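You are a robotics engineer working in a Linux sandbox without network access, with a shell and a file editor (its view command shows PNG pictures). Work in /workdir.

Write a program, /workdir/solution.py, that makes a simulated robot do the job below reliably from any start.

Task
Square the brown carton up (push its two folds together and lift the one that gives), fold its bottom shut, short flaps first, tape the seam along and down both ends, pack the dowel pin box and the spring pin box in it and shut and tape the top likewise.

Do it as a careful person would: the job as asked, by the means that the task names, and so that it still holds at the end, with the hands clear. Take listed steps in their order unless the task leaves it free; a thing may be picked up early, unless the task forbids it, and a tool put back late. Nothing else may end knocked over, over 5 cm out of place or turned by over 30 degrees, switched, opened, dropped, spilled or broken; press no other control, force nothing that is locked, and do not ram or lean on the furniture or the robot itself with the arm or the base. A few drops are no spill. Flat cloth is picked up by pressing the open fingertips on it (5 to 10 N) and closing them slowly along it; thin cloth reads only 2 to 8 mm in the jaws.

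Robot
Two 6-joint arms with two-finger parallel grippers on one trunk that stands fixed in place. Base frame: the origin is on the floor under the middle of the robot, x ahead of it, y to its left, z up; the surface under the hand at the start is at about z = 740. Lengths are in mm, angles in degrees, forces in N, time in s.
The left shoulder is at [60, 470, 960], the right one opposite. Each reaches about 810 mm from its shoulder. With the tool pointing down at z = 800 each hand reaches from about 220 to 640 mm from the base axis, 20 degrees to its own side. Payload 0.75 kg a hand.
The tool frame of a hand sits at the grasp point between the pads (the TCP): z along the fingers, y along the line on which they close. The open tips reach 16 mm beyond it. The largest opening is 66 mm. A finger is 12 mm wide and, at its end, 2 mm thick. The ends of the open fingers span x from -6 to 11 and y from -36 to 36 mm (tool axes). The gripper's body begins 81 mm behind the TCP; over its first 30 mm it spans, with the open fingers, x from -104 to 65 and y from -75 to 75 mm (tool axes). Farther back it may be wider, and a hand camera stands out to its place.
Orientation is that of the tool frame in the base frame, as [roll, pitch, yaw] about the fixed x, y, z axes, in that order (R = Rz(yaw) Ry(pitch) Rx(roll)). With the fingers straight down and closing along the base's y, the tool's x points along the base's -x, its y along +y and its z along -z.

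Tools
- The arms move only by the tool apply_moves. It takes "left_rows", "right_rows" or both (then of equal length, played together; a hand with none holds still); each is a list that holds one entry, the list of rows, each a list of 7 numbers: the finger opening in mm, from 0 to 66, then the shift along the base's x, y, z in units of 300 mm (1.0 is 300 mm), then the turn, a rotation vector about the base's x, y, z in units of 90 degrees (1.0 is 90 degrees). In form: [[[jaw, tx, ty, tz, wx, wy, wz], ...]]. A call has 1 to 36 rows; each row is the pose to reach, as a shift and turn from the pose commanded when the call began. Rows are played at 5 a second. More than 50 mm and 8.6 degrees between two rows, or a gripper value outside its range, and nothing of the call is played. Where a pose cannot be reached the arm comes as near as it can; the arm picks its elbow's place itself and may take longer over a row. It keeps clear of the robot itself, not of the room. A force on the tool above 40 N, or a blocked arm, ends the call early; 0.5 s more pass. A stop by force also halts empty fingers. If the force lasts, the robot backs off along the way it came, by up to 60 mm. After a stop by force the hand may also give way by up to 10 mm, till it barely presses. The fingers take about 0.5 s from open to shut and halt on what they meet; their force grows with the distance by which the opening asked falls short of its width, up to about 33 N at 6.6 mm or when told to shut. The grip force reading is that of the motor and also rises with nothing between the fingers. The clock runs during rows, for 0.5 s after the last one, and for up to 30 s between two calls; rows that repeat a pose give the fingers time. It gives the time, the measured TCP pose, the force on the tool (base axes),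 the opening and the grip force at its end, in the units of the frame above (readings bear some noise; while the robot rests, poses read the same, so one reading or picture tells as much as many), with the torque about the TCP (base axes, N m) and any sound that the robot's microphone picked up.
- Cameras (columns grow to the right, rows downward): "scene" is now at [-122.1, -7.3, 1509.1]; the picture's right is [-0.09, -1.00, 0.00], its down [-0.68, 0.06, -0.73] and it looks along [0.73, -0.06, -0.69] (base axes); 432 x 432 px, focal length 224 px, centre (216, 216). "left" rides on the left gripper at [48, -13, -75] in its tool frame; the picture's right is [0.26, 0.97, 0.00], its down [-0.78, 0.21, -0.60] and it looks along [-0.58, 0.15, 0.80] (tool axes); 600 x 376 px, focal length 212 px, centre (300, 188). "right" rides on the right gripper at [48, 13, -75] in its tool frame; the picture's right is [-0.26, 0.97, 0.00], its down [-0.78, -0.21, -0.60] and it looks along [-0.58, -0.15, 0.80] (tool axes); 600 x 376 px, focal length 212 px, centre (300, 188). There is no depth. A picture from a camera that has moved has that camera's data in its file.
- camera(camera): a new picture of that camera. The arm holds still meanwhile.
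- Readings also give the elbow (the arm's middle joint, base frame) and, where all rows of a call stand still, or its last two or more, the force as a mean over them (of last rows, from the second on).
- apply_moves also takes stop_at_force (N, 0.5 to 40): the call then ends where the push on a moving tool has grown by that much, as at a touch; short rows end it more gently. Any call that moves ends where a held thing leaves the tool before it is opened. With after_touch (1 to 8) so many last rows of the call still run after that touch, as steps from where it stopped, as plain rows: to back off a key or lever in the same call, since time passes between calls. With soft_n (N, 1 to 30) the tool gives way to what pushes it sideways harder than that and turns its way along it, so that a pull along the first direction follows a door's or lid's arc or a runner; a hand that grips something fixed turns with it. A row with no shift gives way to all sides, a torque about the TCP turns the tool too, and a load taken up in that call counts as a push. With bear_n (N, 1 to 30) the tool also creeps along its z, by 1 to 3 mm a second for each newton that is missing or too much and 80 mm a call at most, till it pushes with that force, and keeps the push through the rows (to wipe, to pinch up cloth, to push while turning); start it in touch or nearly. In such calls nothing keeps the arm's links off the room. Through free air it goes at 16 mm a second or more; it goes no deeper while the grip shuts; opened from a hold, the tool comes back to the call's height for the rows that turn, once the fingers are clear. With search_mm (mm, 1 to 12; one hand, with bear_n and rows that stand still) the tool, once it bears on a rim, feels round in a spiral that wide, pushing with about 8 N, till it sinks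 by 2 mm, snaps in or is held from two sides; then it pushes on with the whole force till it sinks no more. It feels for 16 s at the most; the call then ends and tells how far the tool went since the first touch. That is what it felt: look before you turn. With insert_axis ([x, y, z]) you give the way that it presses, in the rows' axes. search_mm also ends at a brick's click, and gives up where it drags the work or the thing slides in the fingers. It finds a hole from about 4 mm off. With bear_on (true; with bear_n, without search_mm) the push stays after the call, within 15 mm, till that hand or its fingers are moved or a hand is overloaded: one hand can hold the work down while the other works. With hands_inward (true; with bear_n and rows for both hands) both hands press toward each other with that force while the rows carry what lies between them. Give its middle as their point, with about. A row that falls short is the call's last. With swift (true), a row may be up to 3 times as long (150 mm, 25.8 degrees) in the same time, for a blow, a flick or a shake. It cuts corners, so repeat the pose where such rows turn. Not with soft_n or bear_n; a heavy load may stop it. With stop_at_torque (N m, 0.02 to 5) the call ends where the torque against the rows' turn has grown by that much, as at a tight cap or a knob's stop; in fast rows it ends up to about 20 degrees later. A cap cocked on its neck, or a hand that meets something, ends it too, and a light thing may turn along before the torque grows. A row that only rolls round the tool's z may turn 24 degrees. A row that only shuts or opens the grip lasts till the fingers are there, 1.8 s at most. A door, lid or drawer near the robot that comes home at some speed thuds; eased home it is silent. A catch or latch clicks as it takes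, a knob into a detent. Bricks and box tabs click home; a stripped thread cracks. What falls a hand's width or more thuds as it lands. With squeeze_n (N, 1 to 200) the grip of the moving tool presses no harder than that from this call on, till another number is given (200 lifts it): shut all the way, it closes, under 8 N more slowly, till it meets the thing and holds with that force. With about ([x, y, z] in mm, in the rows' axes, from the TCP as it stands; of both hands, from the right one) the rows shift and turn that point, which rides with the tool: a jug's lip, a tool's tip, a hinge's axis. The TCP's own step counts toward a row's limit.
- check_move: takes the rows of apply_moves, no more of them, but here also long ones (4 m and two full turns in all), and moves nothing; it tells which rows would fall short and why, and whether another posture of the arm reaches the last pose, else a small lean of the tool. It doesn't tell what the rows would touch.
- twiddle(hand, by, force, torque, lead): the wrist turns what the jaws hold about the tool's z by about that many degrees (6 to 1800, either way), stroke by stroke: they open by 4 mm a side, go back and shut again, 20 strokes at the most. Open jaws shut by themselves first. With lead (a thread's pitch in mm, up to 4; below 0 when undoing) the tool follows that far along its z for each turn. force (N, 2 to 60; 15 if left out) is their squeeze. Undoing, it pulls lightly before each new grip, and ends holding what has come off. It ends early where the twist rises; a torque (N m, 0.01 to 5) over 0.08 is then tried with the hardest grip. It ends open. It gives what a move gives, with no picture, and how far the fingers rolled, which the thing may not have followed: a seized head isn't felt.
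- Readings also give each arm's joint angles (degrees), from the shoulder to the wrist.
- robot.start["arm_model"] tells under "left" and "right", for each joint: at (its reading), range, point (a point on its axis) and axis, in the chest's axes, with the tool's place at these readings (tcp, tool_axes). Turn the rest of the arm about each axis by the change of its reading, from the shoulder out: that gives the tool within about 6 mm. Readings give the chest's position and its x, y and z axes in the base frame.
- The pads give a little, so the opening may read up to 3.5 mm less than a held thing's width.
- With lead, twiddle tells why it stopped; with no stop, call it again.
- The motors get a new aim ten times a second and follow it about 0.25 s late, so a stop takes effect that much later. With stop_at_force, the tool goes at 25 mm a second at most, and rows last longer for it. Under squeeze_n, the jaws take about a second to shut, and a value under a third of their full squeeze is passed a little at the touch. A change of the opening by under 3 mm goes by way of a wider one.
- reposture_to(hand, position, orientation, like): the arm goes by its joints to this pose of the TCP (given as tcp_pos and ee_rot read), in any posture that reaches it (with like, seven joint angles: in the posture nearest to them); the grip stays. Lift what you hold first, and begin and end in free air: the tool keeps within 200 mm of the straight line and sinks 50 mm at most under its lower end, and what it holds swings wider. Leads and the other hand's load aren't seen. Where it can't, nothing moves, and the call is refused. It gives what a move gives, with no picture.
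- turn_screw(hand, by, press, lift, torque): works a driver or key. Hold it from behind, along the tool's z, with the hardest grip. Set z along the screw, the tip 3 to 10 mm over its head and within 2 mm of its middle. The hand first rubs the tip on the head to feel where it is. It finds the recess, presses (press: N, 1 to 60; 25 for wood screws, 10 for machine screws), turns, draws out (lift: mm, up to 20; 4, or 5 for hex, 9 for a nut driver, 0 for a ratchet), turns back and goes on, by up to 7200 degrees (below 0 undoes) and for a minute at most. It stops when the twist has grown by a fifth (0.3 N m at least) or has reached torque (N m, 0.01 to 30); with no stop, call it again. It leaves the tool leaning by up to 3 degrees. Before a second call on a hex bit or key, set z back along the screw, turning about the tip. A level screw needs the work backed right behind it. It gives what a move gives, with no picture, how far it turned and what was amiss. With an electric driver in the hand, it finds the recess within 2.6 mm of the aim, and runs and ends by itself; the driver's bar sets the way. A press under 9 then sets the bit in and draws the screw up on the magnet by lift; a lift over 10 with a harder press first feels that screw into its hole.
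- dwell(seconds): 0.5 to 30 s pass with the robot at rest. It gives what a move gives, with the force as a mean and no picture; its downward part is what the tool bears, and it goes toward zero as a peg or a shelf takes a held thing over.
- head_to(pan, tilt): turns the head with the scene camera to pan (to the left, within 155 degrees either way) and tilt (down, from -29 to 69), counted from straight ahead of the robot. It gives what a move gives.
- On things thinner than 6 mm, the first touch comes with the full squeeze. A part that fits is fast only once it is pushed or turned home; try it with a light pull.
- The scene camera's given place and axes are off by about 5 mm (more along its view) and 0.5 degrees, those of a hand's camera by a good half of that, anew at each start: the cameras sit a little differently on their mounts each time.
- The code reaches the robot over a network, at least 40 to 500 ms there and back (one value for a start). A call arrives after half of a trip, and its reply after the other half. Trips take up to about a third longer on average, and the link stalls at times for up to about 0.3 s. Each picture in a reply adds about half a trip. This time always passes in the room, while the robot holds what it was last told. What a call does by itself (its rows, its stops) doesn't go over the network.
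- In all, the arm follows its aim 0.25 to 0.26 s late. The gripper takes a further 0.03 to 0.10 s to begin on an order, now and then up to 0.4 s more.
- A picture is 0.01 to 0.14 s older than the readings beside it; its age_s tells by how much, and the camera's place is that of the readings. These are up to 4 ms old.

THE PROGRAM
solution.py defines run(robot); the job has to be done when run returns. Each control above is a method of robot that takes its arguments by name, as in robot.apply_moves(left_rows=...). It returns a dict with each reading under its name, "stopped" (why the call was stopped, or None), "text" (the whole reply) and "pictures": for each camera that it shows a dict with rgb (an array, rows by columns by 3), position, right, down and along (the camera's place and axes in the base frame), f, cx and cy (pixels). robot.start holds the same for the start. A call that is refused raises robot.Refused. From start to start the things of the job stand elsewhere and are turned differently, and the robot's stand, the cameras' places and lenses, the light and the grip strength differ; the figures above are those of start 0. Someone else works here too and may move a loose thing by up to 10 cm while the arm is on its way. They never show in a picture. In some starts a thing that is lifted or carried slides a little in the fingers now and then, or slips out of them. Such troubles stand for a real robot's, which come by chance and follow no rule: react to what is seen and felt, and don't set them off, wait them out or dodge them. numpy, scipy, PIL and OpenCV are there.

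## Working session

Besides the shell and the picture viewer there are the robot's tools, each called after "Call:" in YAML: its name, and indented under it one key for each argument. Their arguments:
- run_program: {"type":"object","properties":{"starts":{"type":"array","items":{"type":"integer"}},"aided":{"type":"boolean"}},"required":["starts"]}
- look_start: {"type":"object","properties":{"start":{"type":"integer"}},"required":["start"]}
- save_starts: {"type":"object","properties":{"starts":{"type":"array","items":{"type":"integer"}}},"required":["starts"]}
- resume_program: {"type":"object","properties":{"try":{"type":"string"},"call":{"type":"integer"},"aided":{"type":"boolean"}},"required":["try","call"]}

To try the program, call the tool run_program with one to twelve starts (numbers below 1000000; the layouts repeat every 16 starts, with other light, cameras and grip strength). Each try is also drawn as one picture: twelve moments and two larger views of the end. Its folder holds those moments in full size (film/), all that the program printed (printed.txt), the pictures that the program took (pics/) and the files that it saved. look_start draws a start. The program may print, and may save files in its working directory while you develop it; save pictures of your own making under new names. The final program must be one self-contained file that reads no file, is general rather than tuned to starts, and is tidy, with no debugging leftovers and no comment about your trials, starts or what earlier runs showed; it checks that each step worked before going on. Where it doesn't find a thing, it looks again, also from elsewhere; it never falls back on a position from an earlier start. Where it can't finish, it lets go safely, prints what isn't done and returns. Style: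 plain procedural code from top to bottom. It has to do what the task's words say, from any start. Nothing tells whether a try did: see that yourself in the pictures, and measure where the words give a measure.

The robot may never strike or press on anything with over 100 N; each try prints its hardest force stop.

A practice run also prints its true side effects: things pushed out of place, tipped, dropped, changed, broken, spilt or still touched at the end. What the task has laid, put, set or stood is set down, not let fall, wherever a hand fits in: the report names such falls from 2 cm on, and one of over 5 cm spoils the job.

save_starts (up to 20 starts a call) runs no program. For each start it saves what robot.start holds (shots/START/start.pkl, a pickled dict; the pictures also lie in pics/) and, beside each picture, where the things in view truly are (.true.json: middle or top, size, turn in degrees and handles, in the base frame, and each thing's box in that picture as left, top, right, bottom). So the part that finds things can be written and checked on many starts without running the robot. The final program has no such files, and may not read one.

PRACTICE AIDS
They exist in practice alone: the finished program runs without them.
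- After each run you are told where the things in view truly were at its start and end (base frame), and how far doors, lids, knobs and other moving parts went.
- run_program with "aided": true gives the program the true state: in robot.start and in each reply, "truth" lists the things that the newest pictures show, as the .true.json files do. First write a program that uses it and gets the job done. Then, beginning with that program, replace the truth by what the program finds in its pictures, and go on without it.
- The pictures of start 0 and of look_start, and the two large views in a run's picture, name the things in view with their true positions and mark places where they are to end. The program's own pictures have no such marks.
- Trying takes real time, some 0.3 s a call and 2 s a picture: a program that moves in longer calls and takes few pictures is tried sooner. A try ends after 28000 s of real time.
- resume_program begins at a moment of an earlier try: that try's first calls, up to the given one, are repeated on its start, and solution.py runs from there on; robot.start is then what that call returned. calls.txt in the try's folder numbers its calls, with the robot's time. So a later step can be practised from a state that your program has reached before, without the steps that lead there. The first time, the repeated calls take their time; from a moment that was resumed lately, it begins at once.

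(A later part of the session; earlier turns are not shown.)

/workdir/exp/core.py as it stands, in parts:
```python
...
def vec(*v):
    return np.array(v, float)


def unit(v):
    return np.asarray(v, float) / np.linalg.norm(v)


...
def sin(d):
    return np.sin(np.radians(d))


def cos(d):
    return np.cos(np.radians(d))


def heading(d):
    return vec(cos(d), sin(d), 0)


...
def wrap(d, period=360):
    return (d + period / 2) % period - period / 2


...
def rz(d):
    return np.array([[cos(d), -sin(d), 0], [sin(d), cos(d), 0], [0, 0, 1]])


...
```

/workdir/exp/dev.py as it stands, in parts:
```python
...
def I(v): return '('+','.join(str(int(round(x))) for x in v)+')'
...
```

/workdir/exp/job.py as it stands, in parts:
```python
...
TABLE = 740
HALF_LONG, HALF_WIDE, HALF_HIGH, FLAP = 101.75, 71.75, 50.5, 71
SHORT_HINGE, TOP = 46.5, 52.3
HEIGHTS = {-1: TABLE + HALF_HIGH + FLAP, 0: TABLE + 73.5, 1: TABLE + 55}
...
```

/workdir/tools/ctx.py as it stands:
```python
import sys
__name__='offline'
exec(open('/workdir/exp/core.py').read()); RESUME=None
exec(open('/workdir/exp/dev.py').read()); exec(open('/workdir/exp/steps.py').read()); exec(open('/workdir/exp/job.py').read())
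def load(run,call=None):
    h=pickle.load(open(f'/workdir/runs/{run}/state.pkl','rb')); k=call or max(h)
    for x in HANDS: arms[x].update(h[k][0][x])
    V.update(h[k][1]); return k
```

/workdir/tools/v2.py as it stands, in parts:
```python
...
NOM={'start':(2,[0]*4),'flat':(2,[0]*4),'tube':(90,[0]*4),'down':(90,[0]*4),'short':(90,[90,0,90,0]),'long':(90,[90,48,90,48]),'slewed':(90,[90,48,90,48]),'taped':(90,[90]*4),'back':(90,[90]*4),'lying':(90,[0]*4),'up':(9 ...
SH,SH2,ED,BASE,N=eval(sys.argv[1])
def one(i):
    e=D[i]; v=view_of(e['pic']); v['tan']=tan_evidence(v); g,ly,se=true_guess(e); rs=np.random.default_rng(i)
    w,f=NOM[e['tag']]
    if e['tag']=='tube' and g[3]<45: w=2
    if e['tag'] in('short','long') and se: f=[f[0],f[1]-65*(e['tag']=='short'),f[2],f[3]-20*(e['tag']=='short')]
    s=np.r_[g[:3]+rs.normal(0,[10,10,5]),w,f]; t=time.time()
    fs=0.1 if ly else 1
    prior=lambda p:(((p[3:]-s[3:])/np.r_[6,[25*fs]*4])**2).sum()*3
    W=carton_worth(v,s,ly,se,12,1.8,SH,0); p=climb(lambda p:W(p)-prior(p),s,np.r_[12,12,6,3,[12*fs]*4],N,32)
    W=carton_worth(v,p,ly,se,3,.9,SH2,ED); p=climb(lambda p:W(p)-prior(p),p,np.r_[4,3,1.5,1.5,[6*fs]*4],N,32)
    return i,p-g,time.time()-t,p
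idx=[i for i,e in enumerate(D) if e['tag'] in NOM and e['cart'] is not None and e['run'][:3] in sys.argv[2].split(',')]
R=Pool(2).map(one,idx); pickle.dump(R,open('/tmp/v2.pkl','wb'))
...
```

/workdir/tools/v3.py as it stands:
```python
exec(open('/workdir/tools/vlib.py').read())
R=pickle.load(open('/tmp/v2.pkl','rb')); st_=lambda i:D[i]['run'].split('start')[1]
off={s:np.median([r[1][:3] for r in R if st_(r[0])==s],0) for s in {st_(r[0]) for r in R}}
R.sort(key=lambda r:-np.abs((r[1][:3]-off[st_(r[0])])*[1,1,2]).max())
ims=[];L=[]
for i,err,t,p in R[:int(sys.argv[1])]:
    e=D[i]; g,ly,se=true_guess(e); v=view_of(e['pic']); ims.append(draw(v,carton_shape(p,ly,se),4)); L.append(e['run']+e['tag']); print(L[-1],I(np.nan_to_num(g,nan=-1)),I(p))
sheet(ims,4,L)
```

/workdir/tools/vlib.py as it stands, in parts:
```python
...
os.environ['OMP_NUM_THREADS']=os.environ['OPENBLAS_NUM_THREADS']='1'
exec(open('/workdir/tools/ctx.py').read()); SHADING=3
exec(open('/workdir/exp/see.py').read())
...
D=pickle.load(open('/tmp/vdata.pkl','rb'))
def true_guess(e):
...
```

View /workdir/view/m.png

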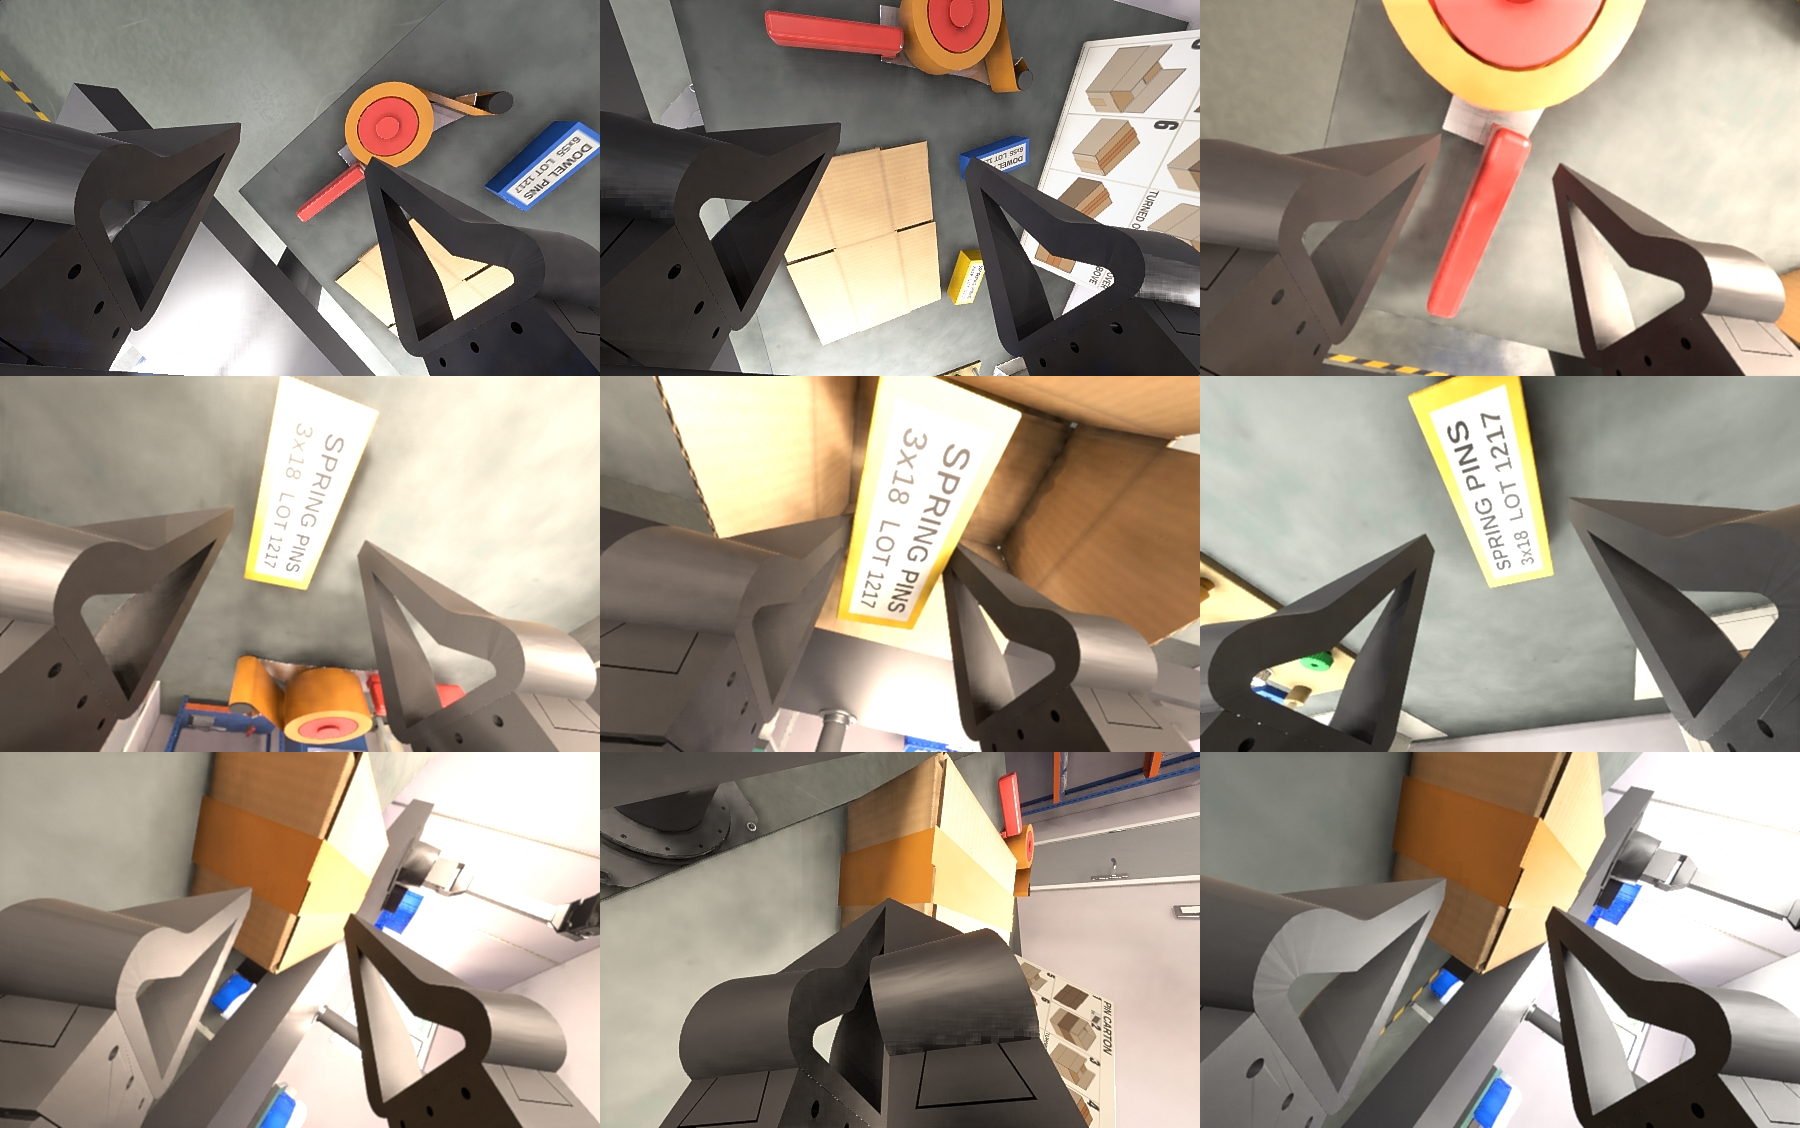

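```bash
cd /workdir; cat > exp/see.py <<'E'

# ---------------------------------------------------------------- pictures

PLATE = np.array([[[173, -700, 835], [0, 1400, 0], [-500, 0, 0]]], float)
TABLE_SPOTS = np.array([[x, y, TABLE] for x in range(290, 660, 20) for y in range(-420, 300, 20)], float)


def view_of(picture):
    """A picture with its camera's geometry, and its colours as logarithms of ratios in which the table is grey."""
    axes = np.array([picture[k] for k in ("right", "down", "along")], float).T
    lens = np.array([[picture["f"], 0, picture["cx"] - 0.5], [0, picture["f"], picture["cy"] - 0.5], [0, 0, 1]])
    view = {"eye": vec(*picture["position"]), "matrix": lens @ np.linalg.inv(axes), "rgb": picture["rgb"].astype(np.float32)}
    logs = np.log(cv2.GaussianBlur(view["rgb"], (0, 0), 0.5) + 6)
    red, yellow = logs[..., 0] - logs[..., 1], logs[..., 1] - logs[..., 2]
    spots = project(view, TABLE_SPOTS[in_picture(view, TABLE_SPOTS)])
    colours = np.array([np.r_[sample(c, spots), 0] for c in (red, yellow)])
    greyish = np.hypot(*colours) < 0.25
    view["red"], view["yellow"] = (c - np.median(k[greyish]) for c, k in zip((red, yellow), colours))
    view["light"] = np.log(view["rgb"].mean(2) + 10)
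    return view


def project(view, points):
    seen = (points - view["eye"]) @ view["matrix"].T
    return seen[..., :2] / np.maximum(seen[..., 2:], 1)


def in_picture(view, points):
    pixels = project(view, points)
    ahead = (points - view["eye"]) @ view["matrix"][2] > 1
    return ahead & (pixels > 0).all(-1) & (pixels < view["rgb"].shape[1::-1]).all(-1)


def rays_of(view, pixels):
    return np.concatenate([pixels, np.ones_like(pixels[..., :1])], -1) @ np.linalg.inv(view["matrix"]).T


def at_height(view, pixels, height):
    rays = rays_of(view, pixels)
    return view["eye"] + rays * (view["eye"][2] - height) / np.maximum(-rays[..., 2:], 1e-3)


def all_pixels(view):
    return np.indices(view["rgb"].shape[:2])[::-1].transpose(1, 2, 0).astype(float)


def sample(image, pixels):
    return map_coordinates(image, [pixels[..., 1], pixels[..., 0]], order=1, mode="nearest")


def mesh(pixels, margin, spacing):
    """A slanting grid of places in a picture that covers these ones."""
    slant = rz(14)[:2, :2]
    low, high = (pixels @ slant).min(0) - margin, (pixels @ slant).max(0) + margin
    return np.stack(np.meshgrid(*[np.arange(a, b, spacing) for a, b in zip(low, high)]), -1) @ slant.T


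def evidence(strength, least, most):
    """From -1 to 1, whether a colour is there; at its borders the level lies midway between the two sides."""
    around = np.ones((5, 5), np.uint8)
    level = (np.minimum(cv2.dilate(strength, around), 2 * most) + np.maximum(cv2.erode(strength, around), 0)) / 2
    return np.clip((strength - np.clip(level, least, most)) / 0.15, -1, 1)


def blobs(view, mask, height, low, high):
    """The middles of a mask's patches that lie between two corners of the table, the largest first."""
    places = at_height(view, all_pixels(view), height)
    mask = mask & (places[..., :2] > low).all(-1) & (places[..., :2] < high).all(-1)
    count, labels = cv2.connectedComponents(mask.astype(np.uint8))
    sizes = np.bincount(labels[mask], minlength=count)
    return [places[labels == k].mean(0) for k in np.argsort(-sizes)[:4] if sizes[k] > 8]


def climb(worth, start, spread, rounds=14, crowd=32):
    """The parameters of the highest worth near a start, found by a shrinking crowd of guesses."""
    random = np.random.default_rng(0)
    mean, spread = np.array(start, float), np.array(spread, float)
    shape, weights = np.eye(len(mean)), np.log(crowd // 4 + 1) - np.log(np.arange(1, crowd // 4 + 1))
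    weights /= weights.sum()
    for _ in range(rounds):
        moves = random.standard_normal((crowd // 2, len(mean))) @ np.linalg.cholesky(shape).T
        moves = np.r_[moves, -moves]
        best = moves[np.argsort([-worth(mean + spread * m) for m in moves])[:len(weights)]]
        mean = mean + spread * (weights @ best)
        shape = 0.55 * shape + 0.45 * (best.T * weights) @ best
    return mean


def scan(worth, guess, index, values):
    return max((np.r_[guess[:index], value, guess[index + 1:]] for value in values), key=worth)


# ---------------------------------------------------------------- finding the carton

def carton_facets(guess, lying, sealed):
    """Walls and flaps, each as a corner and two edges.

    A guess holds x, y, course, the angle between the walls, and how far the flaps of the end that is up (or toward
    the robot) are folded in: the left, near, right and far one, as they stand at a course of 90 degrees."""
    a, wall = heading(guess[2]), max(guess[3], 2)
    c = np.cross(Z, a) if lying else Z
    centre = vec(*guess[:2], TABLE + 3.5 + 70 * sin(wall) if lying else HEIGHTS[1 if sealed else -1])
    slant = heading(wall)
    facets = []
    for fold, (middle, along, half, high) in zip(guess[4:], ((100 * X, slant, 70, SHORT_HINGE), (70 * slant, -X, 100, HALF_HIGH),
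                                                             (-100 * X, -slant, 70, SHORT_HINGE), (-70 * slant, X, 100, HALF_HIGH))):
        out = vec(along[1], -along[0], 0)
        corner, edge = middle + 3 * out - (half + 3) * along, (2 * half + 6) * along
        facets += [(corner - high * Z, edge, 2 * high * Z),
                   (corner + high * Z + 2 * along, edge - 4 * along, FLAP * (cos(fold) * Z - sin(fold) * out)),
                   (corner - high * Z, edge, -FLAP * (out if sealed else Z))]
    return np.array(facets) @ np.array([a, np.cross(c, a), c]) + [centre, 0 * X, 0 * X]


def facet_seen(view, rays, facets):
    """For each ray (a column), the number from 1 of the nearest facet that it meets, or 0."""
    spans = (facets - [view["eye"], 0 * X, 0 * X]).transpose(0, 2, 1) + 1e-6 * np.eye(3)
    near, s, t = (np.linalg.inv(spans).transpose(1, 0, 2).reshape(-1, 3).astype(np.float32) @ rays).reshape(3, len(facets), -1)
    near *= (np.minimum(s, t) >= 0) & (np.maximum(s, t) <= near)
    return np.concatenate([np.full_like(near[:1], 1e-9), near]).argmax(0)


def tan_of(view):
    """The evidence of brown card; the stronger colours of the tape roll and the yellow box count for neither side."""
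    warm = view["red"] + view["yellow"]
    return evidence(warm, 0.2, 0.36) * np.clip((1.45 - warm) / 0.3, 0, 1) * (view["red"] < 0.7)


def carton_measure(view, shape, guess, margin, spacing, shading, edging):
    """A measure of how well a shape's outline, its edges and the shading of its faces match the picture near a guess."""
    facets = shape(guess)
    pixels = mesh(project(view, np.r_[facets[:, 0], facets.sum(1), facets[:, :2].sum(1), facets[:, ::2].sum(1)]), margin, spacing)
    rays = rays_of(view, pixels).reshape(-1, 3).T.astype(np.float32)
    tan, light = sample(tan_of(view), pixels), sample(view["light"], pixels)
    slope = cv2.GaussianBlur(cv2.dilate(np.hypot(*np.gradient(view["light"])), np.ones((3, 3), np.uint8)), (0, 0), 1)
    contrasts = [np.abs(np.diff(light, axis=k)) / np.delete(sample(slope, pixels) + 0.06, 0, k) - 0.15 * spacing for k in (0, 1)]
    weight = np.maximum(tan, 0).ravel()
    shade = weight * (light.ravel() - np.average(light.ravel(), weights=weight + 1e-6))

    def measure(trial):
        seen = facet_seen(view, rays, np.r_[shape(trial), PLATE]) % 13
        grid = seen.reshape(tan.shape)
        faces = (np.bincount(seen, shade) ** 2 / (np.bincount(seen, weight) + 5))[1:].sum()
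        edges = edging and sum(c[np.diff(grid, axis=k) != 0].sum() for k, c in enumerate(contrasts))
        return (tan[grid > 0].sum() + shading * faces) * spacing ** 2 + edging * edges

    return measure


def misfit(view, facets):
    """The share of a shape's outline in which the picture disagrees: no card inside it, or card next to it."""
    inside = facet_seen(view, rays_of(view, all_pixels(view)).reshape(-1, 3).T.astype(np.float32), np.r_[facets, PLATE]) % 13 > 0
    inside = inside.reshape(view["light"].shape).astype(np.uint8)
    core, near, wide = cv2.erode(inside, np.ones((3, 3))), cv2.dilate(inside, np.ones((5, 5))), cv2.dilate(inside, np.ones((19, 19)))
    tan = tan_of(view)
    return ((tan[core > 0] < -0.5).sum() + (tan[wide > near] > 0.3).sum()) / (inside.sum() + 1)


def fit_carton(view, lying, sealed, folds):
    """The guess that fits the picture best, with the flaps likely near these folds, and its misfit."""
    def shape(trial):
        return carton_facets(trial, lying, sealed)

    def worth_near(guess, *how):
        measure = carton_measure(view, shape, guess, *how)
        return lambda trial: (measure(trial) - 6 * np.log1p(((trial[4:] - folds) / (3 if lying else 20)) ** 2).sum()
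                              - (0 if lying and not sealed else (trial[3] - 90) / 4) ** 2)

    card = cv2.morphologyEx((tan_of(view) > 0.2).astype(np.uint8), cv2.MORPH_OPEN, np.ones((5, 5)))
    middles = blobs(view, card > 0, TABLE + 50, (120, -450), (720, 480))
    if not middles:
        return None, 1
    give = 1 if lying else 12
    walls = (4, 35, 85) if lying and not sealed else (90,)
    starts = [np.r_[middles[0][:2], course, wall, folds] for course in ((70, 115) if lying else (0, 45, 90, 135)) for wall in walls]
    rough = worth_near(starts[0], 24, 3, 3, 0)
    guess = max((climb(rough, start, (20, 20, 14, 12 if lying else 2, 1, 1, 1, 1), 7, 20) for start in starts), key=rough)
    guess = climb(worth_near(guess, 10, 1.8, 3, 0), guess, (8, 8, 4, 4, give, give, give, give), 12)
    fine = worth_near(guess, 7, 1, 1, 2)
    rivals = [guess]
    for step in () if lying else range(-24, 25, 6):
        rival = guess + step * np.r_[unit(guess[:2] - view["eye"][:2]), np.zeros(6)]
        for index in (7, 5, 4, 6):
            rival = scan(fine, rival, index, np.arange(-75, 125, 7) if step == 0 else rival[index] + np.arange(-42, 43, 7))
        rivals.append(rival)
    rivals = sorted(rivals, key=fine)[-2:]
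    guess = max((climb(fine, rival, (3, 2, 1.2, 1.5, *[0.4 * give] * 4), 12) for rival in rivals), key=fine)
    guess[2:4] = wrap(guess[2] - 65, 180) + 65, max(guess[3], 2)
    return guess, misfit(view, shape(guess))
E
python - <<'E'
s=open('/workdir/tools/vlib.py').read()
s=s.replace("SHADING=3","carton_shape=lambda *a:carton_facets(*a)")
open('/workdir/tools/vlib.py','w').write(s)
s=open('/workdir/tools/v2.py').read()
a=s.index("SH,SH2"); b=s.index("idx=[")
s=s[:a]+'''def one(i):
    e=D[i]; v=view_of(e['pic']); g,ly,se=true_guess(e); w,f=NOM[e['tag']]
    if e['tag']=='short' and se: f=[90,-65,90,-20]
    t=time.time(); p,m=fit_carton(v,ly,se,np.array(f,float))
    return i,p-g,time.time()-t,p,m
'''+s[b:].replace("sys.argv[2]","sys.argv[1]")
s=s.replace("0))))\n","0))),'misfit',np.round(100*max(r[4] for r in R if D[r[0]]['tag']==t),1))\n")
open('/workdir/tools/v2.py','w').write(s)
s=open('/workdir/tools/v3.py').read().replace("for i,err,t,p in","for i,err,t,p,m in").replace("I(p))","I(p),round(m,2))"); open('/workdir/tools/v3.py','w').write(s)
E
time python tools/v2.py 084,085,086
```

```text
time 1.8633810789391185
{'1': '(-10,-1,1)', '7': '(-1,-1,0)', '9': '(7,3,0)', '12': '(5,-3,0)', '8': '(5,-11,0)', '10': '(1,-7,0)', '6': '(4,1,0)', '15': '(1,-4,-1)'}
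start   18 med (1,0,0,0,0,0,0,-1) rms [2.  1.1 0.7 1.5] max (4,3,2,3,1,2,0,4) misfit 6.9
flat    18 med (-4,1,-2,3,-2,1,0,-3) rms [59.4 16.1 29.5  7.2] max (172,50,89,28,2,1,0,5) misfit 10.0
tube    21 med (-1,1,0,-2,-1,-1,0,0) rms [30.9  4.  19.8 18.5] max (72,14,91,84,3,3,5,4) misfit 8.5
down    16 med (1,0,0,0,-1,1,0,0) rms [1.3 0.5 0.3 0.5] max (2,1,1,1,2,3,3,3) misfit 7.6
short   20 med (-1,0,0,-1,0,1,2,-1) rms [3.  0.4 0.3 0.9] max (11,1,1,1,12,36,22,56) misfit 16.5
long    19 med (2,0,0,0,-3,2,4,1) rms [1.9 0.9 0.2 0.7] max (3,2,0,2,19,10,43,20) misfit 9.2
slewed  21 med (1,0,0,1,-1,3,-1,1) rms [1.6 0.6 0.3 0.7] max (3,1,1,1,11,10,46,3) misfit 14.5
taped   17 med (0,0,0,0,-61,-9,-5,-9) rms [1.6 0.5 0.5 0.7] max (4,1,1,1,67,16,22,62) misfit 4.7
back    11 med (1,1,0,0,-15,18,-17,-50) rms [1.4 1.  0.9 1.1] max (3,2,2,2,93,37,17,51) misfit 8.7
lying   10 med (0,0,0,5,-1,-5,0,2) rms [31.2  1.3  0.4  4.9] max (70,3,1,9,7,5,6,3) misfit 13.9
up      10 med (-1,0,0,0,0,2,1,2) rms [1.1 0.9 0.5 0.9] max (2,2,1,2,10,2,2,4) misfit 5.4
spread  10 med (0,-1,0,-1,0,-1,3,1) rms [0.8 0.7 0.4 0.9] max (2,2,1,2,1,20,6,56) misfit 13.4
packed  18 med (0,0,0,-1,1,-1,2,-1) rms [0.9 0.7 0.3 0.9] max (2,2,1,2,2,3,5,57) misfit 20.0
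real	3m26.959s
user	5m51.986s
sys	0m22.754s
```

```bash
cd /workdir; python tools/v3.py 16
```

```text
085_start12tube (349,-46,92,86,-1,-1,0,0) (284,-63,1,2,0,1,1,0) 0.07
084_start1flat (348,-188,90,2,0,0,-1,0) (299,-138,1,30,-2,1,0,-1) 0.03
086_start12flat (349,-116,92,2,-1,-1,-1,0) (301,-73,3,2,1,1,0,1) 0.03
085_start12flat (349,-116,92,2,-1,-1,-1,0) (182,-118,90,2,0,0,2,-1) 0.1
084_start12flat (348,-116,91,2,-1,-1,-1,0) (181,-122,90,2,0,0,1,-1) 0.09
086_start12tube (349,-47,92,88,-1,-1,0,0) (282,-55,91,91,2,0,3,2) 0.06
084_start12tube (350,-45,92,90,-1,-1,0,0) (283,-45,91,87,3,0,5,2) 0.06
086_start12lying (371,-44,87,90,0,-1,0,0) (305,-44,86,93,1,-2,4,0) 0.14
084_start12lying (372,-46,87,87,0,-1,0,-1) (307,-49,87,96,7,0,6,0) 0.13
084_start1tube (345,-122,89,91,0,-1,0,0) (266,-119,90,89,-1,-1,1,0) 0.08
086_start8short (279,4,91,92,100,-10,94,-22) (295,-6,91,91,101,-46,97,-6) 0.04
086_start7flat (347,-118,90,2,-1,-1,-1,0) (340,-117,88,5,-1,0,-4,-4) 0.0
084_start9tube (343,-53,91,91,-1,-1,0,0) (349,-45,91,84,2,-1,-1,1) 0.01
085_start7flat (346,-117,90,2,-1,-1,-1,0) (340,-117,88,4,-1,0,-4,-5) 0.0
086_start6flat (350,-134,89,2,-1,-1,-1,0) (348,-133,86,7,0,0,-4,-4) 0.0
084_start7flat (346,-116,90,2,-1,-1,-1,0) (340,-116,88,5,-1,0,-5,-5) 0.0
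```

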